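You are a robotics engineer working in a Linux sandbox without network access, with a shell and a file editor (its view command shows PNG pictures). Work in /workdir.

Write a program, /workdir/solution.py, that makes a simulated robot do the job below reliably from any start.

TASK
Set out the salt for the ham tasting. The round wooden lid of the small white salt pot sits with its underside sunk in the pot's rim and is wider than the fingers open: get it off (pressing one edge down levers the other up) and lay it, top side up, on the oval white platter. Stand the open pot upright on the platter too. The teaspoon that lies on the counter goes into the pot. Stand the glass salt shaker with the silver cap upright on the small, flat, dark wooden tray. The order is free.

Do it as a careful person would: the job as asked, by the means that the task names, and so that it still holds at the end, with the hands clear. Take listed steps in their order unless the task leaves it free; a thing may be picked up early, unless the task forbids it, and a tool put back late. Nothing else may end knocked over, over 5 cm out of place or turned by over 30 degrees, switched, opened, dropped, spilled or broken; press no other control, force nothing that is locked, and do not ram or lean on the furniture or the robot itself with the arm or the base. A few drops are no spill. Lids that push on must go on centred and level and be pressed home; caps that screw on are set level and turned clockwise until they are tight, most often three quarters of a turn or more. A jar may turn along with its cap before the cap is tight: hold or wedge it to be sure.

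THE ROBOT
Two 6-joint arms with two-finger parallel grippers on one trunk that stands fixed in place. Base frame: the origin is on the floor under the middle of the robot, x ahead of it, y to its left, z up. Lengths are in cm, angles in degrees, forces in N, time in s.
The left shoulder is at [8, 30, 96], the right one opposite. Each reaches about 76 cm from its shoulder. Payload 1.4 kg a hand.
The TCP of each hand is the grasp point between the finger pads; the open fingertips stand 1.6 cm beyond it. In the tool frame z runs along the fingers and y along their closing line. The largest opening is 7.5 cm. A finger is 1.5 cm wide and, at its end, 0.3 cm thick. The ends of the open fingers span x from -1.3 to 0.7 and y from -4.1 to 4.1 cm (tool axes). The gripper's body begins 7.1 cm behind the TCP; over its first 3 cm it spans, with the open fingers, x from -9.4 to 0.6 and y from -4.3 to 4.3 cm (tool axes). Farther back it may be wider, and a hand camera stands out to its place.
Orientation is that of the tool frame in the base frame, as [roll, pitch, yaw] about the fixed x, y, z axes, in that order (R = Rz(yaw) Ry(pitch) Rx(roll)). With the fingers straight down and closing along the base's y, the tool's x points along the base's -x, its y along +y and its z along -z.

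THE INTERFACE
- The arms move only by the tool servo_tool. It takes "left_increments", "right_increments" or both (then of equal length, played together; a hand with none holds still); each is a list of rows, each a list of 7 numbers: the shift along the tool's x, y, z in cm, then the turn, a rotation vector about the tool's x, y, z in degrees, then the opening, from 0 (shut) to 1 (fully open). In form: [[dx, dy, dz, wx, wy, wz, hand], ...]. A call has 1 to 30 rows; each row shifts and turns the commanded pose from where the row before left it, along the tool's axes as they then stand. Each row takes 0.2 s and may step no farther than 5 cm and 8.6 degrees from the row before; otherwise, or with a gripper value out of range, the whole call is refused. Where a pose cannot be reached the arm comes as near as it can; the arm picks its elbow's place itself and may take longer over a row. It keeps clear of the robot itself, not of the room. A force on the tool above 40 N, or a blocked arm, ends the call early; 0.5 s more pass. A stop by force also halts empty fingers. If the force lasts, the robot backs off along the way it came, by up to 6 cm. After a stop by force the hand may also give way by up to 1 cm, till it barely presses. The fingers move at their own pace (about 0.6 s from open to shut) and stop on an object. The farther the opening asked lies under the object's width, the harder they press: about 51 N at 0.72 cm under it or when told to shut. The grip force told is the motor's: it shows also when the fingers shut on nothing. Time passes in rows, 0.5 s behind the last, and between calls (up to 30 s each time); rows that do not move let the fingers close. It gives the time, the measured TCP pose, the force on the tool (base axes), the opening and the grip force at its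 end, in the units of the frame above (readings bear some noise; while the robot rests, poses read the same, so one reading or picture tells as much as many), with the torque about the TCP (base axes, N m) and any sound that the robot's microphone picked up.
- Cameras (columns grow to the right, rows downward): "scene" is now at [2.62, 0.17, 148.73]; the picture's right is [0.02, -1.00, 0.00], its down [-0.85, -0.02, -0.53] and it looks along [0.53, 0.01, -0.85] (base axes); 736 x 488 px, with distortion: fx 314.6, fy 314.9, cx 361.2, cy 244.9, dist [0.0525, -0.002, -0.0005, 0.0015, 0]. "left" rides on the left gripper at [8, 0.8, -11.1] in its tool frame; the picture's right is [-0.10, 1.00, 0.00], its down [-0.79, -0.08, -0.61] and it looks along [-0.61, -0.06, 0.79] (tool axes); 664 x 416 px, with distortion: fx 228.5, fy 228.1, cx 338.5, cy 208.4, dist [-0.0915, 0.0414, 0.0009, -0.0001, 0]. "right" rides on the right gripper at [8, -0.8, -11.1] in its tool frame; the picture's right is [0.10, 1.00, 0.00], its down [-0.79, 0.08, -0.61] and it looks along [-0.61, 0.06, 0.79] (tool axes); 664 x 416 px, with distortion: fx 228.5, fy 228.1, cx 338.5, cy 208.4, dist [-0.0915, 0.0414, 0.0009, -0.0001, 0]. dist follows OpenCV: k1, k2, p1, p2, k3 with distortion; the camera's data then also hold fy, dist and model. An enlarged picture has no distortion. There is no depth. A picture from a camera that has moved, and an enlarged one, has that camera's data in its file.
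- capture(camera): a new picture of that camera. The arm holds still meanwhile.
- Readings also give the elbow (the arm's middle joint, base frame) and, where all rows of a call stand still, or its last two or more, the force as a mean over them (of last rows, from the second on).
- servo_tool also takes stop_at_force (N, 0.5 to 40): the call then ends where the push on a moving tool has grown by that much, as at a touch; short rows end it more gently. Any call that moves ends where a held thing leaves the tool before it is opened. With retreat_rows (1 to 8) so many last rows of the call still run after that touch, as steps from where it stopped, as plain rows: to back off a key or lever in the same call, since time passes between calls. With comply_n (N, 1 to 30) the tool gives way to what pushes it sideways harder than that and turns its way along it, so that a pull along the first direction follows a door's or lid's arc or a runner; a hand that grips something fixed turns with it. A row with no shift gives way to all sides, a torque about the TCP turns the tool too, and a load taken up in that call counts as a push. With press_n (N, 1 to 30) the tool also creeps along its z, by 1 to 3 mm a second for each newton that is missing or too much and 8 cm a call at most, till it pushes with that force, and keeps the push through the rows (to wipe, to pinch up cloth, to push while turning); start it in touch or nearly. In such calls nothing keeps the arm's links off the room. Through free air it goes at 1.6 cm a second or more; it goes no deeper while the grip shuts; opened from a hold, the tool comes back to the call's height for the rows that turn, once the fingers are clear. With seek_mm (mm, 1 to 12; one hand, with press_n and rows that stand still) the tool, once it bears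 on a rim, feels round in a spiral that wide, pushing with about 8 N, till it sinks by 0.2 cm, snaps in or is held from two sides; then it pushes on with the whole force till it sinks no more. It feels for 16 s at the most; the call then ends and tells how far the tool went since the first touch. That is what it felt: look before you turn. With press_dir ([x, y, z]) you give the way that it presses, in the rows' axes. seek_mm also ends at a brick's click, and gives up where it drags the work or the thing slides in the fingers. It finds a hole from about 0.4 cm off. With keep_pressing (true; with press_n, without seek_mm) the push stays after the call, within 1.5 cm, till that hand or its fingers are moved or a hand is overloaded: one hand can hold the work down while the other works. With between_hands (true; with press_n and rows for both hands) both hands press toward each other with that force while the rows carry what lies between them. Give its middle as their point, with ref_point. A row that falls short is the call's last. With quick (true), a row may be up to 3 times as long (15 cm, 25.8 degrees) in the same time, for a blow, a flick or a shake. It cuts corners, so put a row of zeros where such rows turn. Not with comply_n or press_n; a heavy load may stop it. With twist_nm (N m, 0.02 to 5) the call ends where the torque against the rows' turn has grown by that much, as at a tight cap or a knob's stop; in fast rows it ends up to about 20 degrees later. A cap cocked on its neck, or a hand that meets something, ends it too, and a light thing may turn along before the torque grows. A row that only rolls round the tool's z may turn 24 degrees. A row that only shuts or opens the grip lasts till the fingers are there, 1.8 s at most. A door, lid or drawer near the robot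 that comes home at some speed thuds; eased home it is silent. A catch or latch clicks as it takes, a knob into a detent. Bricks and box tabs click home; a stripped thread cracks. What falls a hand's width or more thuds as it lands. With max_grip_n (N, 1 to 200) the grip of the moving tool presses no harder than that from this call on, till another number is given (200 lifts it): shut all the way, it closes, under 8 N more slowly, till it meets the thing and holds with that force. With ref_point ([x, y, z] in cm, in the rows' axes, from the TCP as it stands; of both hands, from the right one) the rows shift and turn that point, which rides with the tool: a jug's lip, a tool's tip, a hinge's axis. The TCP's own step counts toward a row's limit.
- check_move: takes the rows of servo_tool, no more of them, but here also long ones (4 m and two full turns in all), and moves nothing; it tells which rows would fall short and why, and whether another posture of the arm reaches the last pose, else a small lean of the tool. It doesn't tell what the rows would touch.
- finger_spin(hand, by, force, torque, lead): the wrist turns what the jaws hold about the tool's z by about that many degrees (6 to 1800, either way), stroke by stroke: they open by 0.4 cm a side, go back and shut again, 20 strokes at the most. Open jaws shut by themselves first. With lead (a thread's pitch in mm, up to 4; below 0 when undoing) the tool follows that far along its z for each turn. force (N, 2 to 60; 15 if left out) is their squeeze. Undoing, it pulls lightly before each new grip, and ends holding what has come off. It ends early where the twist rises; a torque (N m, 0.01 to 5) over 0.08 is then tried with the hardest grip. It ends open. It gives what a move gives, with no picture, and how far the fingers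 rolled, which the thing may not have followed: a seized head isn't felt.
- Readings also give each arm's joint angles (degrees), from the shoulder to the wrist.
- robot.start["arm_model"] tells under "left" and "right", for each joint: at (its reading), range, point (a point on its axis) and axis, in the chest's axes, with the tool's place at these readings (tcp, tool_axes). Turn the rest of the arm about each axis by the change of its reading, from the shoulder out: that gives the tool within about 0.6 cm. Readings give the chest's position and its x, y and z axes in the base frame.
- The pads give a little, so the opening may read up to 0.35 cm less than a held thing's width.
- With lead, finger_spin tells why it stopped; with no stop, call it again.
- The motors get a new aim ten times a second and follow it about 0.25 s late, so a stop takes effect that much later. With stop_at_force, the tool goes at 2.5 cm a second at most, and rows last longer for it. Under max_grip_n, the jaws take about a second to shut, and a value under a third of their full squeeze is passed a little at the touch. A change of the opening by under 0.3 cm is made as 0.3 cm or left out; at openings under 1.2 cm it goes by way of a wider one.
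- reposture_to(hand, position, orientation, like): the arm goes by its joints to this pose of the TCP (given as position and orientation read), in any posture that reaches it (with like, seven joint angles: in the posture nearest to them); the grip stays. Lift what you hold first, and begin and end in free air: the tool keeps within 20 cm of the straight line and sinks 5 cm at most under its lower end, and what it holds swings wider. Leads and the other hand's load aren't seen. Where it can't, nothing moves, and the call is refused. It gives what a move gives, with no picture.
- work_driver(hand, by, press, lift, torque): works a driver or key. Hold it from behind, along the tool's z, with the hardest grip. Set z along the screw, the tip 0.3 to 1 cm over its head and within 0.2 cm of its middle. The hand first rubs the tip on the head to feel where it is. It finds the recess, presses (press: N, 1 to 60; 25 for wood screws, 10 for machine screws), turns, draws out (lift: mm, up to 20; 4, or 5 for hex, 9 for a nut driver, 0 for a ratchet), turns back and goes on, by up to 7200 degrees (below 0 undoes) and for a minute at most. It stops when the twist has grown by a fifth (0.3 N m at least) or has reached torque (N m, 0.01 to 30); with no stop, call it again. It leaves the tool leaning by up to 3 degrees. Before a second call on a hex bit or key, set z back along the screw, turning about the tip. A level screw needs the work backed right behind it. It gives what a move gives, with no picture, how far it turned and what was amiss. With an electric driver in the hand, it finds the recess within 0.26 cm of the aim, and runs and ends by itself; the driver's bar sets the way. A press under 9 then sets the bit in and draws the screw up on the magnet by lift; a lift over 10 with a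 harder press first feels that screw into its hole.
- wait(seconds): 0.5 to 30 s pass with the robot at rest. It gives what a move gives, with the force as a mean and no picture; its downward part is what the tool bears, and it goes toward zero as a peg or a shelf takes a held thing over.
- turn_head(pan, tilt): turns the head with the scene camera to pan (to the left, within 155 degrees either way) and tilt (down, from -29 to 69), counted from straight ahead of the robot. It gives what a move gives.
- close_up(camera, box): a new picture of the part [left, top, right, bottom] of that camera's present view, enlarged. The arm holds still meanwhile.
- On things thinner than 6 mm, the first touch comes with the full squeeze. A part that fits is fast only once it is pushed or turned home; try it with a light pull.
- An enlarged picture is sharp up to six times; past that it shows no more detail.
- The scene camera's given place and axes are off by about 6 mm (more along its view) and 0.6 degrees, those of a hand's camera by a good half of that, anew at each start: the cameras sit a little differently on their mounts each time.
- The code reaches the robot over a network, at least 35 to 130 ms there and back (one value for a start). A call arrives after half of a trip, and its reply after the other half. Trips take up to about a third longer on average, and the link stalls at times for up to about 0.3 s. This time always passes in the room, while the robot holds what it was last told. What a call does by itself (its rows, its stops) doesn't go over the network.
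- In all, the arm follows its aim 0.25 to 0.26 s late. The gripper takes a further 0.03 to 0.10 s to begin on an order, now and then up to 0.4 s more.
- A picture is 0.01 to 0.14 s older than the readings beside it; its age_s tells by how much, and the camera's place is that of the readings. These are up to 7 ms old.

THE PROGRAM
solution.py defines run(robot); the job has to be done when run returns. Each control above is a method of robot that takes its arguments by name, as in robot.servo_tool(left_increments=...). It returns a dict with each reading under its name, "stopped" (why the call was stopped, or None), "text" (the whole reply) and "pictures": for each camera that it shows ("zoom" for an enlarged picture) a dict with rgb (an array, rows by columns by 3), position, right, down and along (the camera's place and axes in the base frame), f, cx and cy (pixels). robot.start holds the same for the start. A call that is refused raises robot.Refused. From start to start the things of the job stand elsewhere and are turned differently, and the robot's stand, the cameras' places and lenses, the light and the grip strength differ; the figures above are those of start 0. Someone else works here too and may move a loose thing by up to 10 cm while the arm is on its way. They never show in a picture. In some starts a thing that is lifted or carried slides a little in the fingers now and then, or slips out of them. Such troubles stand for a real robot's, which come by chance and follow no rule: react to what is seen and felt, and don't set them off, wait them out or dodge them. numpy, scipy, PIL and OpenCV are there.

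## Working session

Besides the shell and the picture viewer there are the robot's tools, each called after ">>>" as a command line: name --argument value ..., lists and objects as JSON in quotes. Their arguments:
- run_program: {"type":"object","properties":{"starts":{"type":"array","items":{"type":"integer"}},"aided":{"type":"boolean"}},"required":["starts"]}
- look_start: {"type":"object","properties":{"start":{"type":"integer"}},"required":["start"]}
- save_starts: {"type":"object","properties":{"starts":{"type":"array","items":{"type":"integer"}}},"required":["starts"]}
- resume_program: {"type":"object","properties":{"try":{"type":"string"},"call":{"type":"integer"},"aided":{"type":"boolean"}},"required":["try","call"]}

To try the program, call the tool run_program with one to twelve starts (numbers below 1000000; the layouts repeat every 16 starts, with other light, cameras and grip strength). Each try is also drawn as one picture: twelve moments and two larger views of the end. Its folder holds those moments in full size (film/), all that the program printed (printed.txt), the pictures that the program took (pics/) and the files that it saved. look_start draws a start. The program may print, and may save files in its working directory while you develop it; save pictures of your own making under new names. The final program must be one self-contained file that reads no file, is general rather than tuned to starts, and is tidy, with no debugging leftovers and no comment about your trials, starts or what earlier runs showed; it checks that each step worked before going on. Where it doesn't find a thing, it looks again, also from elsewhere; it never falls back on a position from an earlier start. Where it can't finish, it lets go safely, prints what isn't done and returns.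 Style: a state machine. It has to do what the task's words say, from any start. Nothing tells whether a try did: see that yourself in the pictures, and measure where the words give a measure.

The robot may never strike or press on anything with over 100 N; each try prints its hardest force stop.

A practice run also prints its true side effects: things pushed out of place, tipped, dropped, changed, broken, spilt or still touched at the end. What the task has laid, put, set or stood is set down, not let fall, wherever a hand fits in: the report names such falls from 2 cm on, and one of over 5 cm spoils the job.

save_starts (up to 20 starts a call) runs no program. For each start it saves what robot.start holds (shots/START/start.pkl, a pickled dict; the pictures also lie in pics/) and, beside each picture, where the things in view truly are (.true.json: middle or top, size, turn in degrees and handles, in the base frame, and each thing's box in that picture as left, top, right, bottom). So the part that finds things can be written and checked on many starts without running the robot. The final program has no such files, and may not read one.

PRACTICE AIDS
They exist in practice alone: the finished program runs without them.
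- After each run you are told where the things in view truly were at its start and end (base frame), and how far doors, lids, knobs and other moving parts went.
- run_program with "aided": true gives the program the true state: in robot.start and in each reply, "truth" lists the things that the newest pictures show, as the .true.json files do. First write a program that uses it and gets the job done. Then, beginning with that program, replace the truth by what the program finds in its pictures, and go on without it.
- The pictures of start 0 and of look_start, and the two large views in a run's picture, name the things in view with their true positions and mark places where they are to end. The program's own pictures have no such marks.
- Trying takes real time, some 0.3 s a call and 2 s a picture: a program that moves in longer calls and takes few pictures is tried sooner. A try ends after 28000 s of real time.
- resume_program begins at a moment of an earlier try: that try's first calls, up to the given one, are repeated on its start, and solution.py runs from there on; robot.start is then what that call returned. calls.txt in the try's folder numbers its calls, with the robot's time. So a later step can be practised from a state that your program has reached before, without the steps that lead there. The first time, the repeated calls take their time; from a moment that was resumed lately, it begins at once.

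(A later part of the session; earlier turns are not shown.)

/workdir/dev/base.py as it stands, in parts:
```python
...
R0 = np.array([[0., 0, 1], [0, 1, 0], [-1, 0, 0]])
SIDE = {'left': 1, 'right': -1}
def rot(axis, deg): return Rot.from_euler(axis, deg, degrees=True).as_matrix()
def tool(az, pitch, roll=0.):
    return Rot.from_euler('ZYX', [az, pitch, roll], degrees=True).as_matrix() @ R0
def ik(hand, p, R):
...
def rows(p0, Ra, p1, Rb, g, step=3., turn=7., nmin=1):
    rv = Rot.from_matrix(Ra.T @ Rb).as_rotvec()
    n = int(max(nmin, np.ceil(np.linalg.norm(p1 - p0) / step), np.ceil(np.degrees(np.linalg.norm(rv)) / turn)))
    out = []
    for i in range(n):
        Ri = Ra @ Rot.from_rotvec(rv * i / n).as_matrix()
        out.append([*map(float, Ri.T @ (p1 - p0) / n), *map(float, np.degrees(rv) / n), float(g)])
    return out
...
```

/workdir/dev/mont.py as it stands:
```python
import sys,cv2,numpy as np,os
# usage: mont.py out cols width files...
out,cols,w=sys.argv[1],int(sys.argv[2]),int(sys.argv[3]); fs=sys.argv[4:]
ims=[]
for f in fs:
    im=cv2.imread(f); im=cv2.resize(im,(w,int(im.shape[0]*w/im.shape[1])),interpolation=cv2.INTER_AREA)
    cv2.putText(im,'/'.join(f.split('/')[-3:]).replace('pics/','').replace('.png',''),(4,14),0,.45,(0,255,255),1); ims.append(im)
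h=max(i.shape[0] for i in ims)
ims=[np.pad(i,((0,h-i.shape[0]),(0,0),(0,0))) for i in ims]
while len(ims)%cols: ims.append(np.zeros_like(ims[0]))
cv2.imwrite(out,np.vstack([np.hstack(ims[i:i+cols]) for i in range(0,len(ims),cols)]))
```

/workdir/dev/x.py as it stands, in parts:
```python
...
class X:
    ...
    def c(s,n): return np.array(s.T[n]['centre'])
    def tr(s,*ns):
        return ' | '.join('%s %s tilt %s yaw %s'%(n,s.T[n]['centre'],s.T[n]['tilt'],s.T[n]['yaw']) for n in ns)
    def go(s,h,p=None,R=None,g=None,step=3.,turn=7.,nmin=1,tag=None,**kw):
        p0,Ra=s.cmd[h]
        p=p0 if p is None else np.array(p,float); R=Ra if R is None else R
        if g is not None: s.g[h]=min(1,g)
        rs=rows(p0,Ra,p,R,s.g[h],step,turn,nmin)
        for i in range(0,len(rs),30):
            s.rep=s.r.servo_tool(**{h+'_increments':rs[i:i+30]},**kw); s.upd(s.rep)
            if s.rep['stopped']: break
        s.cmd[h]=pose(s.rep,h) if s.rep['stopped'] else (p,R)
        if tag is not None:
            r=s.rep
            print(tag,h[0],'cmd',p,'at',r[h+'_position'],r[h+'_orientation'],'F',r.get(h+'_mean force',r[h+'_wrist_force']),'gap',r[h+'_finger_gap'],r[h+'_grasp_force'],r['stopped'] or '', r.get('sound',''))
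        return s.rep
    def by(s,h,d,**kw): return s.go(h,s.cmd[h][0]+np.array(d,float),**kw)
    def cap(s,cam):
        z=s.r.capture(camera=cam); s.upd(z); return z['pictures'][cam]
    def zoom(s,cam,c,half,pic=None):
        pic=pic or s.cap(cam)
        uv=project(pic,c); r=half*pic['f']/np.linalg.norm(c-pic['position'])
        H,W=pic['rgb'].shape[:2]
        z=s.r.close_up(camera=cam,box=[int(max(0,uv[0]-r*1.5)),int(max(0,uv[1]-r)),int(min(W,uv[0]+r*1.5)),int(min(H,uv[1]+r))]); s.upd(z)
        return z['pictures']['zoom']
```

>>> run_program --starts '[13]' --aided true

```text
start 13: the program ran to its end; ended at 46 s after 50 calls; force stops 0; side effects: none; picture: runs/005_start13/film.png
truly, at the start (base frame, cm): salt bowl lid middle [50.0, 9.9, 96.4], turned -90.0 degrees; serving platter middle [69.5, -7.1, 91.4], turned -90.0 degrees; teaspoon middle [45.4, -2.8, 90.7], turned -21.0 degrees; salt bowl middle [50.0, 9.9, 93.0], turned -90.0 degrees; salt shaker middle [43.1, -12.7, 96.1], turned -23.0 degrees; mill tray middle [46.8, -25.9, 90.4], turned 98.0 degrees; salt shaker cap middle [43.1, -12.7, 102.6], turned -23.0 degrees
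truly, at the end (base frame, cm): salt bowl lid middle [50.0, 9.9, 96.4], turned -90.0 degrees; serving platter middle [69.5, -7.1, 91.4], turned -90.0 degrees; teaspoon middle [45.4, -2.8, 90.7], turned -21.0 degrees; salt bowl middle [50.0, 9.9, 93.0], turned -90.0 degrees; salt shaker middle [43.1, -12.7, 96.1], turned -23.0 degrees; mill tray middle [46.8, -25.9, 90.4], turned 98.0 degrees; salt shaker cap middle [43.1, -12.7, 102.6], turned -23.0 degrees; linen top drawer middle [56.9, 1.5, 58.0], slid to 0.0 (shut 0.0, open 41.0)
truly, parts that move: linen top drawer slides from 0 (shut) to 410 (open) mm: 0 at the start, 0 to 0 on the way, 0 at the end
1] [-179.7, 4.5, -180.0] F [3.4, -1.2, 1.3] gap 0.0 0.1  
      salt bowl lid [50.0, 9.9, 96.4] tilt 0 yaw -90.0 | salt bowl [50.0, 9.9, 93.0] tilt 0 yaw -90.0
up l cmd [ 50.   15.5 101.4] at [39.48, 23.27, 100.98] [-179.6, 5.3, -180.0] F [-2.5, 0.1, -0.9] gap 0.0 0.0  
      salt bowl lid [50.0, 9.9, 96.4] tilt 0 yaw -90.0 | salt bowl [50.0, 9.9, 93.0] tilt 0 yaw -90.0
above l cmd [ 50.   15.9 103.4] at [39.76, 23.76, 102.9] [-179.6, 5.3, -180.0] F [-4.9, -0.2, -3.0] gap 0.0 0.0  
near l cmd [50.  15.9 99.8] at [39.75, 23.78, 98.98] [-179.8, 4.5, -180.0] F [2.4, -1.6, 1.6] gap 0.0 0.1  
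r6.0 k0 l cmd [50.  15.9 99.3] at [39.53, 23.73, 98.53] [-179.8, 4.4, -180.0] F [4.6, -0.8, 1.8] gap 0.0 0.0  
      salt bowl lid [50.0, 9.9, 96.4] tilt 0 yaw -90.0 | salt bowl [50.0, 9.9, 93.0] tilt 0 yaw -90.0
r6.0 k1 l cmd [50.  15.9 98.8] at [39.49, 23.73, 98.01] [-179.8, 4.4, 179.9] F [4.6, -0.2, 1.3] gap 0.0 0.1  
      salt bowl lid [50.0, 9.9, 96.4] tilt 0 yaw -90.0 | salt bowl [50.0, 9.9, 93.0] tilt 0 yaw -90.0
r6.0 k2 l cmd [50.  15.9 98.3] at [39.41, 23.71, 97.58] [-179.8, 4.4, 179.9] F [3.6, -1.0, 1.3] gap 0.0 0.0  
      salt bowl lid [50.0, 9.9, 96.4] tilt 0 yaw -90.0 | salt bowl [50.0, 9.9, 93.0] tilt 0 yaw -90.0
r6.0 k3 l cmd [50.  15.9 97.8] at [39.22, 23.79, 97.07] [-179.8, 4.3, 179.9] F [4.8, -0.4, 1.1] gap 0.0 0.0  
      salt bowl lid [50.0, 9.9, 96.4] tilt 0 yaw -90.0 | salt bowl [50.0, 9.9, 93.0] tilt 0 yaw -90.0
r6.0 k4 l cmd [50.  15.9 97.3] at [39.3, 23.74, 96.63] [-179.8, 4.5, 179.9] F [0.4, 0.0, -1.1] gap 0.0 0.0  
      salt bowl lid [50.0, 9.9, 96.4] tilt 0 yaw -90.0 | salt bowl [50.0, 9.9, 93.0] tilt 0 yaw -90.0
r6.0 k5 l cmd [50.  15.9 96.8] at [39.33, 23.73, 96.11] [-179.8, 4.6, 179.9] F [2.3, 0.0, 1.3] gap 0.0 0.1  
      salt bowl lid [50.0, 9.9, 96.4] tilt 0 yaw -90.0 | salt bowl [50.0, 9.9, 93.0] tilt 0 yaw -90.0
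r6.0 k6 l cmd [50.  15.9 96.3] at [39.23, 23.67, 95.56] [-179.8, 4.4, 179.8] F [4.8, 0.2, 1.6] gap 0.0 0.1  
      salt bowl lid [50.0, 9.9, 96.4] tilt 0 yaw -90.0 | salt bowl [50.0, 9.9, 93.0] tilt 0 yaw -90.0
r6.0 k7 l cmd [50.  15.9 95.8] at [39.16, 23.76, 94.99] [-179.8, 4.5, 179.9] F [4.9, 0.2, 2.1] gap 0.0 0.0  
      salt bowl lid [50.0, 9.9, 96.4] tilt 0 yaw -90.0 | salt bowl [50.0, 9.9, 93.0] tilt 0 yaw -90.0
up l cmd [ 50.   15.9 101.4] at [39.63, 23.73, 100.89] [-179.7, 5.3, 180.0] F [-4.3, 0.4, -3.2] gap 0.0 0.0  
      salt bowl lid [50.0, 9.9, 96.4] tilt 0 yaw -90.0 | salt bowl [50.0, 9.9, 93.0] tilt 0 yaw -90.0
```

```bash
cd /workdir; head -8 runs/005_start13/printed.txt
```

```text
[50.   9.9 96.4]
view r cmd [38.  -1.1 97.4] at [38.34, -1.16, 97.2] [102.7, 0.7, 109.9] F [-1.4, -4.7, 1.8] gap 7.5 0.0  
(array([ 46.5 ,   3.53,   0.  , 151.89, -52.06, 115.88,  95.92]), np.float64(33.14319428233876))
above l cmd [ 50.   14.9 103.4] at [39.64, 22.84, 103.05] [-179.6, 4.8, 180.0] F [-5.7, 1.2, -3.6] gap 4.79 0.0  
near l cmd [50.  14.9 99.8] at [39.63, 22.75, 99.14] [-179.7, 4.3, 179.9] F [4.8, 0.0, 1.4] gap 3.3 0.0  
r5.0 k0 l cmd [50.  14.9 99.3] at [39.45, 22.77, 98.64] [-179.7, 4.4, -180.0] F [8.9, -0.7, 3.3] gap 1.79 0.0  
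      salt bowl lid [50.0, 9.9, 96.4] tilt 0 yaw -90.0 | salt bowl [50.0, 9.9, 93.0] tilt 0 yaw -90.0
r5.0 k1 l cmd [50.  14.9 98.8] at [39.36, 22.8, 98.11] [-179.7, 4.4, 179.9] F [1.5, 0.2, 0.6] gap 0.0 0.1  
```

```bash
cd /workdir && cat > solution.py <<'EOF'
import sys; sys.path.insert(0,'/workdir/dev')
from x import *
def run(robot):
    x=X(robot); c=x.c('salt bowl lid'); print(c)
    x.by('left',[0,0,14]); x.by('right',[-3,0,14])
    x.go('right',[30,-15,110],tool(10,30,45))
    x.go('right',c+[-12,-11,1],tool(20,12,90),tag='view'); print(ik('right',*x.cmd['right']))
    r=5
    print(ik('left',c+[0,r,7],tool(0,80,0)))
    z=robot.check_move(left_increments=rows(*x.cmd['left'],c+[0,r,7],tool(0,80,0),0)); print(z)
    x.go('left',c+[0,r,7],tool(0,80,0),g=0,tag='above',max_grip_n=10)
    print(x.rep['text']); print(list(x.rep))
    x.cap('scene')
EOF
```

```text
(no output)
```

>>> run_program --starts '[13]' --aided true

```text
start 13: the program ran to its end; ended at 10 s after 7 calls; force stops 0; side effects: none; picture: runs/006_start13/film.png
truly, at the start (base frame, cm): salt bowl lid middle [50.0, 9.9, 96.4], turned -90.0 degrees; serving platter middle [69.5, -7.1, 91.4], turned -90.0 degrees; teaspoon middle [45.4, -2.8, 90.7], turned -21.0 degrees; salt bowl middle [50.0, 9.9, 93.0], turned -90.0 degrees; salt shaker middle [43.1, -12.7, 96.1], turned -23.0 degrees; mill tray middle [46.8, -25.9, 90.4], turned 98.0 degrees; salt shaker cap middle [43.1, -12.7, 102.6], turned -23.0 degrees
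truly, at the end (base frame, cm): salt bowl lid middle [50.0, 9.9, 96.4], turned -90.0 degrees; serving platter middle [69.5, -7.1, 91.4], turned -90.0 degrees; teaspoon middle [45.4, -2.8, 90.7], turned -21.0 degrees; salt bowl middle [50.0, 9.9, 93.0], turned -90.0 degrees; salt shaker middle [43.1, -12.7, 96.1], turned -23.0 degrees; mill tray middle [46.8, -25.9, 90.4], turned 98.0 degrees; salt shaker cap middle [43.1, -12.7, 102.6], turned -23.0 degrees; linen top drawer middle [56.9, 1.5, 58.0], slid to 0.0 (shut 0.0, open 41.0)
truly, parts that move: linen top drawer slides from 0 (shut) to 410 (open) mm: 0 at the start, 0 to 0 on the way, 0 at the end
w': -90.0, 'tilt': 0, 'foot_top_z': [90.0, 92.8]}, {'name': 'teaspoon', 'centre': [45.4, -2.8, 90.7], 'size': [14.0, 2.9, 1.4], 'yaw': -21.0, 'tilt': 0, 'foot_top_z': [90.0, 91.4], 'handles': [[43.6, -2.1, 90.7]]}, {'name': 'salt bowl', 'centre': [50.0, 9.9, 93.0], 'size': [12.0, 11.7, 6.0], 'yaw': -90.0, 'tilt': 0, 'foot_top_z': [90.0, 96.0]}, {'name': 'salt shaker', 'centre': [43.1, -12.7, 96.1], 'size': [4.5, 4.5, 12.2], 'yaw': -23.0, 'tilt': 0, 'foot_top_z': [90.0, 102.2]}, {'name': 'mill tray', 'centre': [46.8, -25.9, 90.4], 'size': [13.1, 8.2, 0.9], 'yaw': 98.0, 'tilt': 0, 'foot_top_z': [90.0, 90.9]}, {'name': 'salt shaker cap', 'centre': [43.1, -12.7, 102.6], 'size': [4.5, 4.5, 2.8], 'yaw': -23.0, 'tilt': 0, 'foot_top_z': [101.1, 104.0]}, {'name': 'linen top drawer', 'centre': [56.9, 1.5, 58.0], 'handles': [[41.2, 1.5, 82.3]], 'moves': 'slides', 'axis': [-1.0, 0.0, 0.0], 'now': 0.0, 'shut_open': [0.0, 41.0]}], 'pictures': {}}
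above l cmd [ 50.   14.9 103.4] at [39.64, 22.78, 103.1] [-179.6, 4.8, -180.0] F [-4.9, 1.2, -3.1] gap 5.1 0.1  
time_s: 9.5
left_position: [39.64, 22.78, 103.1]
left_orientation: [-179.6, 4.8, -180.0]
left_wrist_force: [-4.9, 1.2, -3.1]
left_torque: [0.0, 0.03, -0.07]
left_finger_gap: 5.1
left_grasp_force: 0.1
left_joint angles: [11.0, 23.5, 0.0, 63.6, 88.1, 90.5, 10.9]
left_elbow: [18.32, 27.6, 120.19]
left hand out of reach, approached as far as the arm can: row 5 (row 5: joint 4 at its end (1 is at the shoulder); short by 1.9 cm and 0.0 degrees)
right_position: [38.34, -1.04, 97.49]
right_orientation: [102.2, 0.3, 110.1]
right_wrist_force: [-1.0, -2.7, 1.8]
right_torque: [-0.05, 0.07, 0.06]
right_finger_gap: 7.5
right_grasp_force: 0.0
right_joint angles: [46.0, 3.7, 0.0, 151.1, -51.3, 115.4, 95.5]
right_elbow: [8.6, -27.31, 122.31]
left joints allow a turn about the tool's z of: [130.0, -110.0]
chest position: [0.03, -0.03, 96.0]
chest axes: [[1.0, 0.0, 0.0], [0.0, 1.0, 0.0], [0.0, 0.0, 1.0]]
head pan, tilt: [-13.8, 46.4]
['stopped', 'text', 'time_s', 'left_position', 'left_orientation', 'left_wrist_force', 'left_torque', 'left_finger_gap', 'left_grasp_force', 'left_joint angles', 'left_elbow', 'left hand out of reach, approached as far as the arm can', 'right_position', 'right_orientation', 'right_wrist_force', 'right_torque', 'right_finger_gap', 'right_grasp_force', 'right_joint angles', 'right_elbow', "left joints allow a turn about the tool's z of", 'chest position', 'chest axes', 'head pan, tilt', 'truth', 'pictures']
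```

```bash
cd /workdir && cat >> dev/base.py <<'EOF'
LO=np.array([-148,-88,-1,2,-88,2,-118.]); HI=np.array([173,118,1,175,88,178,118.])
def fk(hand,q):
    s=SIDE[hand]; a=np.radians(q[1]); b=np.radians(q[1]+q[3]-13.76); pitch=q[1]+q[3]+q[4]-90; c=np.radians(pitch)
    r=2+26.4*np.sin(a)+25.22*np.sin(b)+7.4*np.cos(c); z=26.4*np.cos(a)+25.22*np.cos(b)-7.4*np.sin(c)
    A=rot('z',-s*q[0]); R=A@Rot.from_euler('YZX',[pitch,s*(q[5]-90),-s*q[6]],degrees=True).as_matrix()@R0
    return np.array([6.,30*s,96])+A@[r,0,z]+16.63*R[:,2]+4.4*R[:,0],R
def margin(hand,p,R):
    q,slack=ik(hand,np.array(p,float),R); m=np.minimum(q-LO,HI-q); m[2]=99
    return min(m.min(),slack*5)
EOF
python3 - <<'EOF'
import re
s=open('/workdir/dev/x.py').read()
s=s.replace("tag=None,**kw):\n        p0","tag=None,joint=False,**kw):\n        p0")
s=s.replace("""        for i in range(0,len(rs),30):""","""        if joint:
            qa,qb=ik(h,p0,Ra)[0],ik(h,p,R)[0]; n=int(max(len(rs)*1.3,abs(qa-qb).max()/6))+1; rs=[]; last=(p0,Ra)
            for i in range(1,n+1):
                nx=fk(h,qa+(qb-qa)*i/n) if i<n else (p,R); rs+=rows(*last,*nx,s.g[h],4.5,8); last=nx
        for i in range(0,len(rs),30):""")
s=s.replace("            if s.rep['stopped']: break","""            far=[k+str(v) for k,v in s.rep.items() if 'reach' in k]
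            if far: print('!!',far); s.rep['stopped']=s.rep['stopped'] or 'reach'
            if s.rep['stopped']: break""")
open('/workdir/dev/x.py','w').write(s)
EOF
cat > solution.py <<'EOF'
import sys; sys.path.insert(0,'/workdir/dev')
from x import *
def run(robot):
    x=X(robot); c=x.c('salt bowl lid'); print(c)
    x.by('left',[0,0,14],g=0); x.by('right',[-3,0,14])
    x.go('right',[30,-15,110],tool(10,30,45))
    x.go('right',c+[-12,-11,1],tool(20,12,90),tag='view'); print(ik('right',*x.cmd['right']))
    pr=x.cap('right')
    for r in (5.0,5.6,6.0):
        x.go('left',c+[0,r,7],tool(0,70,0),g=0,tag='above',joint=True)
        x.go('left',c+[0,r,3.4],tag='near')
        x.cap('left')
        for k in range(8):
            x.by('left',[0,0,-.5],tag='r%.1f k%d'%(r,k),nmin=2); print('     ',x.tr('salt bowl lid','salt bowl'))
            if k in(2,5,7): x.zoom('right',c+[0,0,-1],8,pr)
            if x.T['salt bowl']['tilt']>6 or x.T['salt bowl lid']['tilt']>25: x.zoom('right',c+[0,0,-1],8,pr); break
        x.go('left',c+[0,r,5],step=.5,tag='up'); print('     ',x.tr('salt bowl lid','salt bowl'))
    print('\n'*1500)
EOF
```

```text
(no output)
```

>>> run_program --starts '[13]' --aided true

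```text
start 13: the program ran to its end; ended at 47 s after 51 calls; force stops 0; side effects: none; picture: runs/007_start13/film.png
truly, at the start (base frame, cm): salt bowl lid middle [50.0, 9.9, 96.4], turned -90.0 degrees; serving platter middle [69.5, -7.1, 91.4], turned -90.0 degrees; teaspoon middle [45.4, -2.8, 90.7], turned -21.0 degrees; salt bowl middle [50.0, 9.9, 93.0], turned -90.0 degrees; salt shaker middle [43.1, -12.7, 96.1], turned -23.0 degrees; mill tray middle [46.8, -25.9, 90.4], turned 98.0 degrees; salt shaker cap middle [43.1, -12.7, 102.6], turned -23.0 degrees
truly, at the end (base frame, cm): salt bowl lid middle [49.9, 10.2, 96.4], turned -95.0 degrees; serving platter middle [69.5, -7.1, 91.4], turned -90.0 degrees; teaspoon middle [45.4, -2.8, 90.7], turned -21.0 degrees; salt bowl middle [49.8, 10.0, 93.0], turned -95.0 degrees; salt shaker middle [43.1, -12.7, 96.1], turned -23.0 degrees; mill tray middle [46.8, -25.9, 90.4], turned 98.0 degrees; salt shaker cap middle [43.1, -12.7, 102.6], turned -23.0 degrees; spoon rest middle [81.3, 38.5, 91.0], turned -90.0 degrees; linen top drawer middle [56.9, 1.5, 58.0], slid to 0.0 (shut 0.0, open 41.0)
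truly, parts that move: linen top drawer slides from 0 (shut) to 410 (open) mm: 0 at the start, 0 to 0 on the way, 0 at the end
F [4.7, -1.2, 8.9] gap 0.0 38.7  
      salt bowl lid [50.0, 10.0, 96.5] tilt 0 yaw -92.0 | salt bowl [49.9, 9.9, 93.0] tilt 0 yaw -92.0
r6.0 k5 l cmd [50.  15.9 96.8] at [50.11, 15.92, 98.38] [179.7, 22.2, -179.7] F [2.5, -0.9, 7.8] gap 0.0 38.9  
      salt bowl lid [50.0, 10.0, 96.5] tilt 0 yaw -92.0 | salt bowl [49.9, 10.0, 93.0] tilt 0 yaw -92.0
r6.0 k6 l cmd [50.  15.9 96.3] at [50.28, 16.1, 98.28] [179.0, 22.9, -179.7] F [4.6, -1.5, 9.3] gap 0.0 39.0  
      salt bowl lid [50.1, 10.3, 96.6] tilt 3 yaw -93.0 | salt bowl [50.0, 10.1, 93.2] tilt 3 yaw -93.0
r6.0 k7 l cmd [50.  15.9 95.8] at [50.48, 16.46, 98.02] [179.0, 23.8, -179.6] F [1.4, -0.1, 9.0] gap 0.0 39.9  
      salt bowl lid [50.3, 10.8, 96.8] tilt 8 yaw -94.0 | salt bowl [50.0, 10.3, 93.4] tilt 8 yaw -94.0
up l cmd [ 50.   15.9 101.4] at [49.97, 16.06, 101.48] [179.3, 20.6, 180.0] F [-8.3, 3.7, -4.4] gap 0.0 38.8  
      salt bowl lid [49.9, 10.2, 96.4] tilt 0 yaw -95.0 | salt bowl [49.8, 10.0, 93.0] tilt 0 yaw -95.0
```

```bash
cd /workdir/runs/007_start13; grep . printed.txt | cut -c1-150; python3 ../../dev/mont.py /tmp/a.png 3 490 $(ls pics/*zoom.png) $(ls pics/*left.png | tail -3)
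```

```text
[50.   9.9 96.4]
view r cmd [38.  -1.1 97.4] at [38.41, -1.04, 97.69] [101.9, 0.1, 110.1] F [-0.4, -0.4, 4.7] gap 7.5 0.1  
(array([ 46.5 ,   3.53,   0.  , 151.89, -52.06, 115.88,  95.92]), np.float64(33.14319428233876))
!! ['left hand out of reach, approached as far as the arm canrow 6 (row 6: joint 4 at its end (1 is at the shoulder); short by 1.2 cm and 0.0 degrees)
above l cmd [ 50.   14.9 103.4] at [40.88, 24.78, 104.62] [178.7, 8.6, 179.4] F [-4.6, 2.6, -3.6] gap 0.0 39.2 reach 
!! ['left hand out of reach, approached as far as the arm canrow 2 (row 2: joint 4 at its end (1 is at the shoulder); short by 1.0 cm and 0.0 degrees)
near l cmd [50.  14.9 99.8] at [43.86, 21.67, 102.89] [179.0, 8.8, 179.4] F [-3.0, 1.3, -1.5] gap 0.0 39.4 reach 
r5.0 k0 l cmd [ 43.86  21.67 102.39] at [44.18, 21.63, 102.15] [179.1, 9.0, 179.5] F [2.8, -0.3, 1.6] gap 0.0 39.6  
      salt bowl lid [50.0, 9.9, 96.4] tilt 0 yaw -90.0 | salt bowl [50.0, 9.9, 93.0] tilt 0 yaw -90.0
r5.0 k1 l cmd [ 43.86  21.67 101.89] at [44.15, 21.6, 101.28] [179.0, 8.6, 179.4] F [10.5, -2.1, 5.0] gap 0.0 39.3  
      salt bowl lid [50.0, 9.9, 96.4] tilt 0 yaw -90.0 | salt bowl [50.0, 9.9, 93.0] tilt 0 yaw -90.0
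r5.0 k2 l cmd [ 43.86  21.67 101.39] at [44.21, 21.6, 100.64] [179.0, 8.6, 179.4] F [4.8, -0.3, 2.2] gap 0.0 39.2  
      salt bowl lid [50.0, 9.9, 96.4] tilt 0 yaw -90.0 | salt bowl [50.0, 9.9, 93.0] tilt 0 yaw -90.0
r5.0 k3 l cmd [ 43.86  21.67 100.89] at [44.25, 21.57, 100.29] [179.0, 8.6, 179.4] F [5.7, -1.2, 2.8] gap 0.0 39.6  
      salt bowl lid [50.0, 9.9, 96.4] tilt 0 yaw -90.0 | salt bowl [50.0, 9.9, 93.0] tilt 0 yaw -90.0
r5.0 k4 l cmd [ 43.86  21.67 100.39] at [44.18, 21.56, 99.58] [178.9, 8.4, 179.4] F [4.9, 0.0, 2.1] gap 0.0 39.6  
      salt bowl lid [50.0, 9.9, 96.4] tilt 0 yaw -90.0 | salt bowl [50.0, 9.9, 93.0] tilt 0 yaw -90.0
r5.0 k5 l cmd [43.86 21.67 99.89] at [44.22, 21.55, 99.26] [179.0, 8.6, 179.4] F [6.2, -1.7, 2.3] gap 0.0 38.7  
      salt bowl lid [50.0, 9.9, 96.4] tilt 0 yaw -90.0 | salt bowl [50.0, 9.9, 93.0] tilt 0 yaw -90.0
r5.0 k6 l cmd [43.86 21.67 99.39] at [44.26, 21.62, 98.68] [179.0, 8.5, 179.5] F [5.4, -1.5, 2.0] gap 0.0 39.1  
      salt bowl lid [50.0, 9.9, 96.4] tilt 0 yaw -90.0 | salt bowl [50.0, 9.9, 93.0] tilt 0 yaw -90.0
r5.0 k7 l cmd [43.86 21.67 98.89] at [44.28, 21.64, 98.24] [179.0, 8.5, 179.5] F [3.2, -0.8, 0.9] gap 0.0 38.9  
      salt bowl lid [50.0, 9.9, 96.4] tilt 0 yaw -90.0 | salt bowl [50.0, 9.9, 93.0] tilt 0 yaw -90.0
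!! ['left hand out of reach, approached as far as the arm canrow 11 (row 11: joint 4 at its end (1 is at the shoulder); short by 0.5 cm and 0.0 degree
up l cmd [ 50.   14.9 101.4] at [47.23, 18.25, 100.1] [179.2, 9.5, 179.4] F [-5.7, 2.8, -2.8] gap 0.0 38.7 reach 
      salt bowl lid [50.0, 9.9, 96.4] tilt 0 yaw -90.0 | salt bowl [50.0, 9.9, 93.0] tilt 0 yaw -90.0
above l cmd [ 50.   15.5 103.4] at [50.19, 15.34, 103.15] [179.7, 20.2, 180.0] F [10.3, -2.6, 5.0] gap 0.0 40.0  
near l cmd [50.  15.5 99.8] at [50.58, 15.34, 100.41] [-179.9, 22.2, -179.7] F [7.2, -1.6, 6.7] gap 0.0 38.9  
r5.6 k0 l cmd [50.  15.5 99.3] at [49.83, 15.62, 99.0] [179.1, 19.7, -180.0] F [-8.7, 3.8, -5.4] gap 0.0 39.6  
      salt bowl lid [50.0, 9.9, 96.4] tilt 0 yaw -90.0 | salt bowl [50.0, 9.9, 93.0] tilt 0 yaw -90.0
r5.6 k1 l cmd [50.  15.5 98.8] at [50.19, 15.56, 98.92] [179.4, 20.5, -179.9] F [4.1, -1.1, 3.6] gap 0.0 39.3  
      salt bowl lid [50.0, 9.9, 96.4] tilt 0 yaw -90.0 | salt bowl [50.0, 9.9, 93.0] tilt 0 yaw -90.0
r5.6 k2 l cmd [50.  15.5 98.3] at [50.28, 15.48, 98.49] [179.4, 20.6, -179.9] F [4.6, -1.6, 4.7] gap 0.0 38.9  
      salt bowl lid [50.0, 10.0, 96.5] tilt 0 yaw -90.0 | salt bowl [50.0, 9.9, 93.0] tilt 0 yaw -90.0
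r5.6 k3 l cmd [50.  15.5 97.8] at [50.28, 15.52, 98.46] [179.6, 21.2, -179.8] F [6.3, -1.7, 6.0] gap 0.0 39.4  
      salt bowl lid [50.0, 10.0, 96.4] tilt 0 yaw -90.0 | salt bowl [50.0, 9.9, 93.0] tilt 0 yaw -90.0
r5.6 k4 l cmd [50.  15.5 97.3] at [50.27, 15.5, 98.45] [179.7, 21.7, -179.8] F [2.4, 0.0, 7.2] gap 0.0 38.8  
      salt bowl lid [50.0, 10.0, 96.5] tilt 0 yaw -90.0 | salt bowl [50.0, 9.9, 93.0] tilt 0 yaw -90.0
r5.6 k5 l cmd [50.  15.5 96.8] at [50.28, 15.55, 98.41] [179.8, 22.3, -179.7] F [2.7, -0.1, 8.0] gap 0.0 39.6  
      salt bowl lid [50.0, 10.0, 96.5] tilt 1 yaw -91.0 | salt bowl [50.0, 9.9, 93.1] tilt 1 yaw -90.0
r5.6 k6 l cmd [50.  15.5 96.3] at [50.45, 15.77, 98.26] [179.4, 23.1, -179.7] F [4.7, -0.6, 9.2] gap 0.0 39.3  
      salt bowl lid [50.2, 10.3, 96.6] tilt 3 yaw -91.0 | salt bowl [50.1, 10.1, 93.2] tilt 3 yaw -91.0
r5.6 k7 l cmd [50.  15.5 95.8] at [50.63, 15.95, 98.16] [179.0, 23.9, -179.5] F [1.1, 0.2, 8.3] gap 0.0 39.1  
      salt bowl lid [50.3, 10.5, 96.7] tilt 5 yaw -91.0 | salt bowl [50.1, 10.2, 93.3] tilt 5 yaw -91.0
up l cmd [ 50.   15.5 101.4] at [49.95, 15.62, 101.45] [179.4, 20.6, 180.0] F [-6.5, 3.1, -3.3] gap 0.0 39.4  
      salt bowl lid [49.9, 10.0, 96.4] tilt 0 yaw -92.0 | salt bowl [49.9, 9.9, 93.0] tilt 0 yaw -92.0
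above l cmd [ 50.   15.9 103.4] at [50.02, 15.85, 103.52] [179.5, 20.8, -179.7] F [-3.5, 0.7, -1.5] gap 0.0 39.3  
near l cmd [50.  15.9 99.8] at [50.26, 15.86, 99.52] [179.1, 20.5, -179.9] F [6.1, -2.2, 4.8] gap 0.0 39.0  
r6.0 k0 l cmd [50.  15.9 99.3] at [50.11, 15.87, 98.76] [178.9, 19.9, -180.0] F [5.9, -2.5, 2.3] gap 0.0 39.5  
      salt bowl lid [50.0, 10.0, 96.4] tilt 0 yaw -92.0 | salt bowl [49.9, 9.9, 93.0] tilt 0 yaw -92.0
r6.0 k1 l cmd [50.  15.9 98.8] at [50.09, 15.83, 98.53] [179.0, 20.2, 180.0] F [4.9, -1.9, 4.1] gap 0.0 39.0  
      salt bowl lid [50.0, 10.0, 96.4] tilt 0 yaw -92.0 | salt bowl [49.9, 9.9, 93.0] tilt 0 yaw -92.0
r6.0 k2 l cmd [50.  15.9 98.3] at [50.09, 15.88, 98.51] [179.2, 20.7, -179.9] F [5.2, -2.4, 5.2] gap 0.0 38.7  
      salt bowl lid [50.0, 10.0, 96.4] tilt 0 yaw -92.0 | salt bowl [49.9, 9.9, 93.0] tilt 0 yaw -92.0
r6.0 k3 l cmd [50.  15.9 97.8] at [50.08, 15.88, 98.48] [179.5, 21.4, -179.8] F [4.6, -2.0, 6.0] gap 0.0 39.6  
      salt bowl lid [50.0, 10.0, 96.4] tilt 0 yaw -92.0 | salt bowl [49.9, 9.9, 93.0] tilt 0 yaw -92.0
r6.0 k4 l cmd [50.  15.9 97.3] at [50.09, 15.87, 98.43] [179.6, 21.7, -179.7] F [4.7, -1.2, 8.9] gap 0.0 38.7  
      salt bowl lid [50.0, 10.0, 96.5] tilt 0 yaw -92.0 | salt bowl [49.9, 9.9, 93.0] tilt 0 yaw -92.0
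r6.0 k5 l cmd [50.  15.9 96.8] at [50.11, 15.92, 98.38] [179.7, 22.2, -179.7] F [2.5, -0.9, 7.8] gap 0.0 38.9  
      salt bowl lid [50.0, 10.0, 96.5] tilt 0 yaw -92.0 | salt bowl [49.9, 10.0, 93.0] tilt 0 yaw -92.0
r6.0 k6 l cmd [50.  15.9 96.3] at [50.28, 16.1, 98.28] [179.0, 22.9, -179.7] F [4.6, -1.5, 9.3] gap 0.0 39.0  
      salt bowl lid [50.1, 10.3, 96.6] tilt 3 yaw -93.0 | salt bowl [50.0, 10.1, 93.2] tilt 3 yaw -93.0
r6.0 k7 l cmd [50.  15.9 95.8] at [50.48, 16.46, 98.02] [179.0, 23.8, -179.6] F [1.4, -0.1, 9.0] gap 0.0 39.9  
      salt bowl lid [50.3, 10.8, 96.8] tilt 8 yaw -94.0 | salt bowl [50.0, 10.3, 93.4] tilt 8 yaw -94.0
up l cmd [ 50.   15.9 101.4] at [49.97, 16.06, 101.48] [179.3, 20.6, 180.0] F [-8.3, 3.7, -4.4] gap 0.0 38.8  
      salt bowl lid [49.9, 10.2, 96.4] tilt 0 yaw -95.0 | salt bowl [49.8, 10.0, 93.0] tilt 0 yaw -95.0
```

View /tmp/a.png

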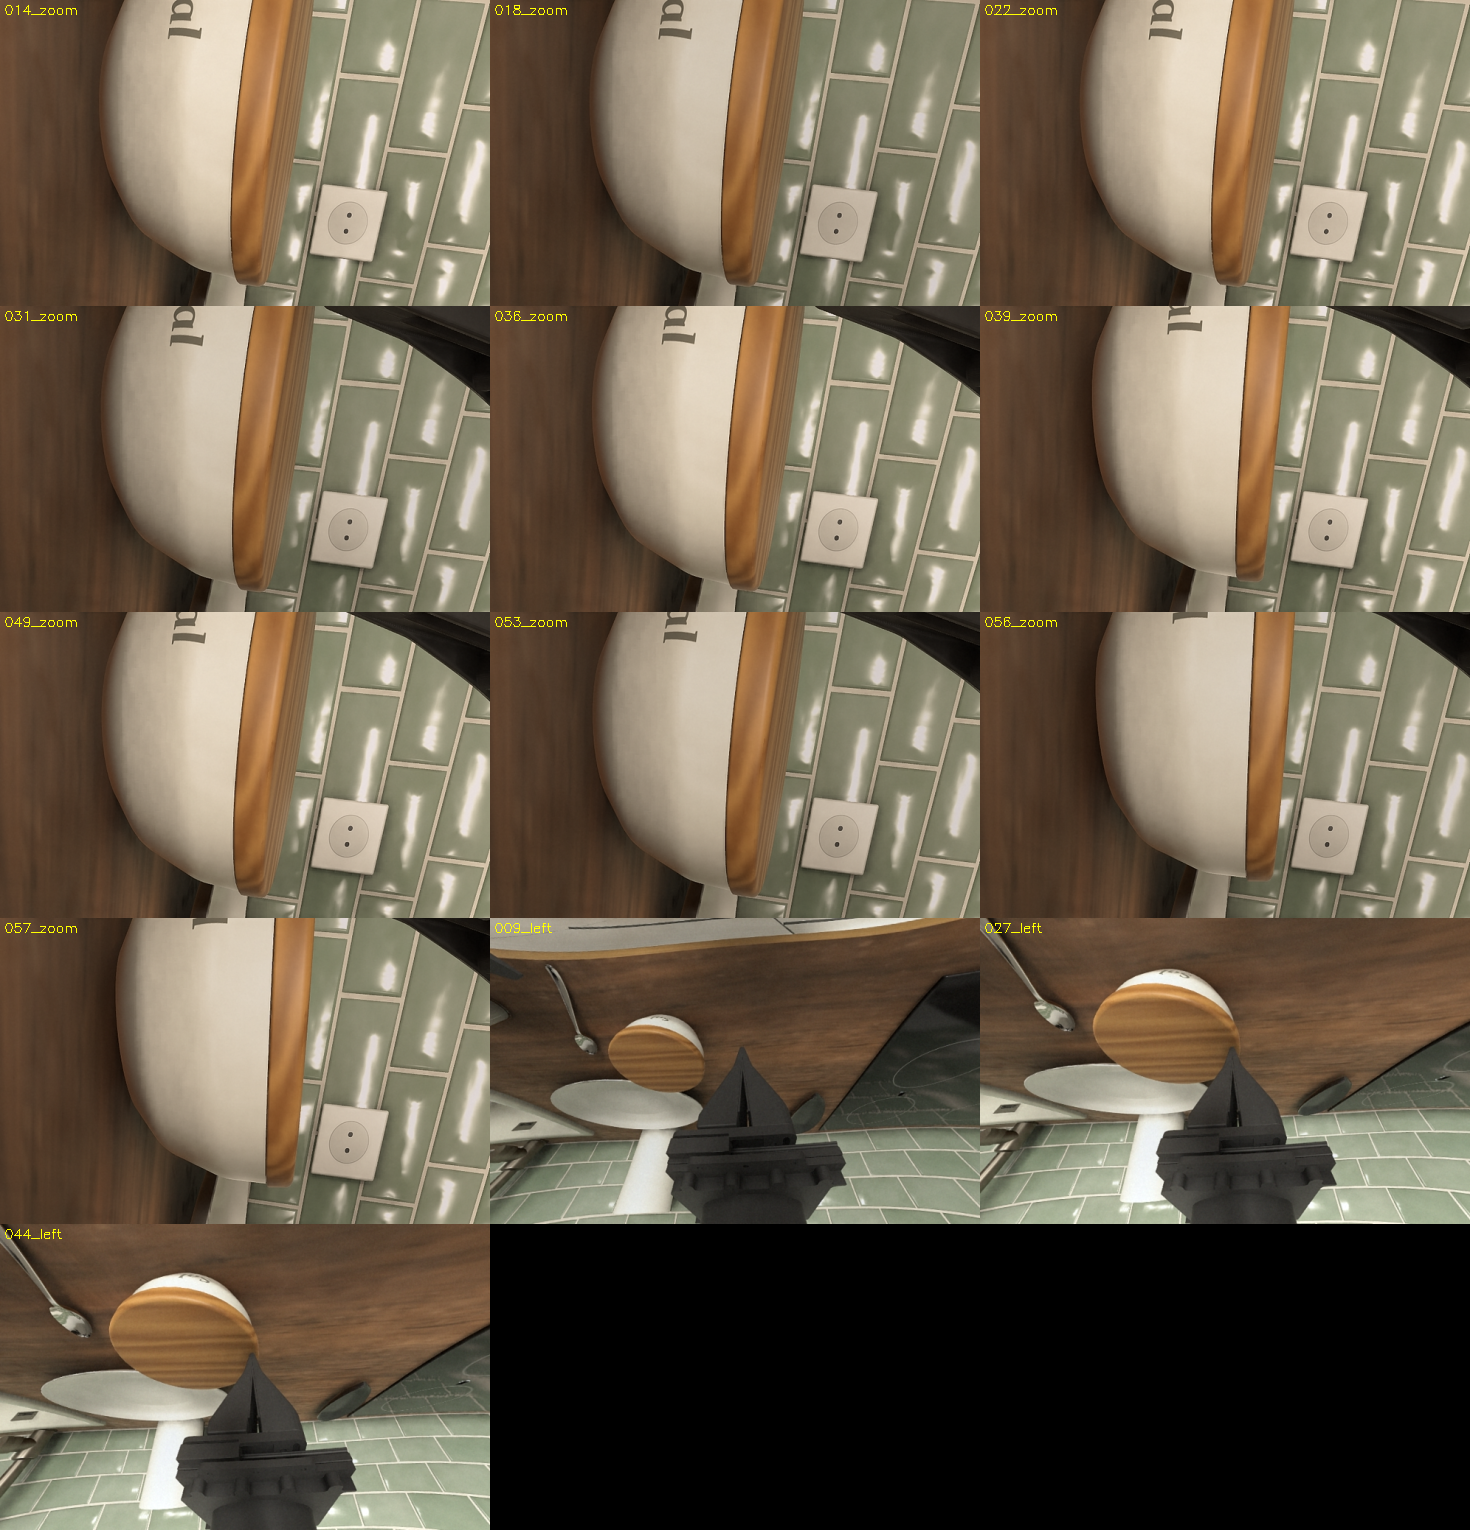

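```bash
cd /workdir && cat > solution.py <<'EOF'
import sys; sys.path.insert(0,'/workdir/dev')
from x import *
def run(robot):
    x=X(robot); c=x.c('salt bowl lid'); print(c)
    x.by('left',[0,0,16],R=tool(0,65,0),g=0); x.by('right',[-3,0,14])
    x.go('right',[30,-15,110],tool(10,30,45))
    x.go('right',c+[-11,-4,0],tool(25,10,90),tag='view'); print(ik('right',*x.cmd['right']))
    pr=x.cap('right')
    for r,out in ((6.2,0.0),(6.0,0.5)):
        c=x.c('salt bowl lid')
        x.go('left',c+[0,r,7],tool(0,70,0),g=0,tag='above',joint=True)
        x.go('left',c+[0,r,3.4],tag='near')
        x.go('left',c+[0,r,1.4],tag='touch',step=.5)
        x.cap('left')
        for k in range(12):
            x.by('left',[0,out*.5*(k>2),-.5],tag='r%.1f k%d'%(r,k),nmin=2); print('     ',x.tr('salt bowl lid','salt bowl'))
            if k in(3,5,7,9,11): x.cap('right')
            if x.T['salt bowl']['tilt']>28 or x.T['salt bowl lid']['tilt']>30: x.cap('right'); break
            if x.rep['left_position'][2]<95: break
        x.go('left',c+[0,r,5],step=.5,tag='up'); print('     ',x.tr('salt bowl lid','salt bowl'))
    print('\n'*3000)
EOF
```

```text
(no output)
```

>>> run_program --starts '[13]' --aided true

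```text
start 13: the program ran to its end; ended at 37 s after 34 calls; force stops 0; side effects: none; picture: runs/008_start13/film.png
truly, at the start (base frame, cm): salt bowl lid middle [50.0, 9.9, 96.4], turned -90.0 degrees; serving platter middle [69.5, -7.1, 91.4], turned -90.0 degrees; teaspoon middle [45.4, -2.8, 90.7], turned -21.0 degrees; salt bowl middle [50.0, 9.9, 93.0], turned -90.0 degrees; salt shaker middle [43.1, -12.7, 96.1], turned -23.0 degrees; mill tray middle [46.8, -25.9, 90.4], turned 98.0 degrees; salt shaker cap middle [43.1, -12.7, 102.6], turned -23.0 degrees
truly, at the end (base frame, cm): salt bowl lid middle [49.7, 7.9, 96.4], turned -91.0 degrees; serving platter middle [69.5, -7.1, 91.4], turned -90.0 degrees; teaspoon middle [45.4, -2.8, 90.7], turned -21.0 degrees; salt bowl middle [49.7, 7.9, 93.0], turned -90.0 degrees; salt shaker middle [43.1, -12.7, 96.1], turned -23.0 degrees; mill tray middle [46.8, -25.9, 90.4], turned 98.0 degrees; salt shaker cap middle [43.1, -12.7, 102.6], turned -23.0 degrees; spoon rest middle [81.3, 38.5, 91.0], turned -90.0 degrees; linen top drawer middle [56.9, 1.5, 58.0], slid to 0.0 (shut 0.0, open 41.0)
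truly, parts that move: linen top drawer slides from 0 (shut) to 410 (open) mm: 0 at the start, 0 to 0 on the way, 0 at the end
```

```bash
cd /workdir/runs/; cd $(ls -d 0* | tail -1); grep . printed.txt | sed 's/salt bowl//g' | cut -c1-130; python3 ../../dev/mont.py /tmp/a.png 3 490 $(ls pics/*right.png | tail -n +2) $(ls pics/*left.png | tail -2)
```

```text
[50.   9.9 96.4]
view r cmd [39.   5.9 96.4] at [39.01, 5.68, 96.5] [100.5, 0.4, 115.3] F [-2.8, -3.3, 2.7] gap 7.5 0.1  
(array([ 51.31,  17.62,   0.  , 140.3 , -56.79, 115.88,  94.91]), np.float64(28.378507398835545))
above l cmd [ 50.   16.1 103.4] at [49.71, 16.55, 103.61] [179.8, 19.5, 179.9] F [-1.8, 2.5, -0.8] gap 0.0 39.2  
near l cmd [50.  16.1 99.8] at [50.24, 16.29, 99.38] [179.9, 19.7, 179.9] F [4.4, -0.9, 0.9] gap 0.0 39.4  
touch l cmd [50.  16.1 97.8] at [50.08, 16.25, 98.46] [-179.9, 20.7, 180.0] F [7.3, -0.7, 6.0] gap 0.0 39.3  
r6.2 k0 l cmd [50.  16.1 97.3] at [50.09, 16.27, 98.41] [-179.8, 21.2, -179.9] F [5.1, -0.9, 7.2] gap 0.0 39.3  
       lid [50.0, 9.9, 96.5] tilt 0 yaw -90.0 |  [50.0, 9.9, 93.0] tilt 0 yaw -90.0
r6.2 k1 l cmd [50.  16.1 96.8] at [50.14, 16.44, 98.31] [179.9, 22.0, -179.9] F [2.9, 0.0, 7.9] gap 0.0 38.9  
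       lid [50.0, 10.1, 96.5] tilt 2 yaw -91.0 |  [50.0, 10.0, 93.1] tilt 2 yaw -91.0
r6.2 k2 l cmd [50.  16.1 96.3] at [50.3, 16.52, 98.26] [179.6, 22.5, -179.8] F [1.1, 0.3, 6.9] gap 0.0 39.6  
       lid [50.1, 10.2, 96.6] tilt 3 yaw -92.0 |  [50.0, 10.1, 93.2] tilt 3 yaw -91.0
r6.2 k3 l cmd [50.  16.1 95.8] at [50.56, 16.79, 98.07] [178.7, 23.7, -179.7] F [2.3, 1.3, 8.2] gap 0.0 39.6  
       lid [50.3, 10.6, 96.7] tilt 7 yaw -92.0 |  [50.1, 10.2, 93.3] tilt 7 yaw -92.0
r6.2 k4 l cmd [50.  16.1 95.3] at [50.66, 17.3, 97.69] [177.8, 23.9, -179.6] F [3.0, 0.2, 7.6] gap 0.0 38.7  
       lid [50.2, 11.2, 96.9] tilt 11 yaw -95.0 |  [50.0, 10.6, 93.5] tilt 11 yaw -95.0
r6.2 k5 l cmd [50.  16.1 94.8] at [51.03, 17.57, 97.37] [177.4, 24.6, -179.4] F [0.8, 2.6, 7.3] gap 0.0 39.2  
       lid [50.3, 11.6, 97.0] tilt 15 yaw -98.0 |  [50.0, 10.8, 93.7] tilt 15 yaw -98.0
r6.2 k6 l cmd [50.  16.1 94.3] at [51.0, 17.26, 96.1] [178.4, 23.7, -179.5] F [-0.1, 2.6, 3.3] gap 0.0 39.2  
       lid [51.0, 13.3, 96.9] tilt 40 yaw -94.0 |  [50.3, 11.2, 94.2] tilt 40 yaw -94.0
up l cmd [ 50.   16.1 101.4] at [49.8, 16.24, 101.54] [179.8, 20.3, -180.0] F [-7.2, 3.0, -3.9] gap 0.0 39.9  
       lid [49.4, 8.6, 96.4] tilt 0 yaw -97.0 |  [49.4, 8.6, 93.0] tilt 0 yaw -97.0
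above l cmd [ 49.4  14.6 103.4] at [49.26, 14.57, 103.8] [-179.5, 20.6, -179.9] F [0.2, 0.7, 0.7] gap 0.0 39.6  
near l cmd [49.4 14.6 99.8] at [49.36, 14.59, 99.46] [179.9, 19.7, 179.9] F [7.7, -3.6, 3.2] gap 0.0 39.5  
touch l cmd [49.4 14.6 97.8] at [49.43, 14.63, 98.49] [-179.9, 20.4, -179.9] F [5.0, -1.0, 5.6] gap 0.0 39.7  
r6.0 k0 l cmd [49.4 14.6 97.3] at [49.42, 14.65, 98.45] [-179.6, 21.1, -179.8] F [4.6, -1.2, 7.6] gap 0.0 39.0  
       lid [49.5, 8.6, 96.5] tilt 0 yaw -97.0 |  [49.5, 8.6, 93.0] tilt 0 yaw -97.0
r6.0 k1 l cmd [49.4 14.6 96.8] at [49.4, 14.66, 98.43] [-179.5, 21.6, -179.8] F [3.3, -1.4, 7.7] gap 0.0 39.3  
       lid [49.5, 8.7, 96.5] tilt 0 yaw -97.0 |  [49.4, 8.7, 93.0] tilt 0 yaw -97.0
r6.0 k2 l cmd [49.4 14.6 96.3] at [49.49, 14.82, 98.31] [-179.9, 22.3, -179.7] F [2.4, 0.2, 7.8] gap 0.0 39.6  
       lid [49.5, 8.9, 96.6] tilt 2 yaw -97.0 |  [49.5, 8.8, 93.1] tilt 2 yaw -97.0
r6.0 k3 l cmd [49.4  14.85 95.8 ] at [49.87, 15.7, 97.82] [179.1, 22.8, -179.5] F [2.0, 0.7, 7.6] gap 0.0 40.2  
       lid [49.9, 9.9, 96.9] tilt 12 yaw -98.0 |  [49.6, 9.3, 93.5] tilt 12 yaw -97.0
r6.0 k4 l cmd [49.4 15.1 95.3] at [50.17, 16.52, 97.2] [177.8, 23.5, -179.4] F [5.6, 1.3, 8.5] gap 0.0 39.0  
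       lid [50.2, 10.9, 97.1] tilt 20 yaw -97.0 |  [49.8, 9.8, 93.9] tilt 20 yaw -97.0
r6.0 k5 l cmd [49.4  15.35 94.8 ] at [50.02, 16.55, 96.27] [178.2, 22.8, -179.5] F [0.3, 3.0, 4.8] gap 0.0 39.3  
       lid [50.7, 12.7, 96.9] tilt 40 yaw -87.0 |  [50.2, 10.5, 94.2] tilt 40 yaw -87.0
up l cmd [ 49.4  14.6 101.4] at [49.23, 14.95, 101.61] [179.7, 20.4, 180.0] F [-7.0, 3.9, -4.6] gap 0.0 39.5  
       lid [49.7, 7.9, 96.4] tilt 0 yaw -91.0 |  [49.7, 7.9, 93.0] tilt 0 yaw -90.0
```

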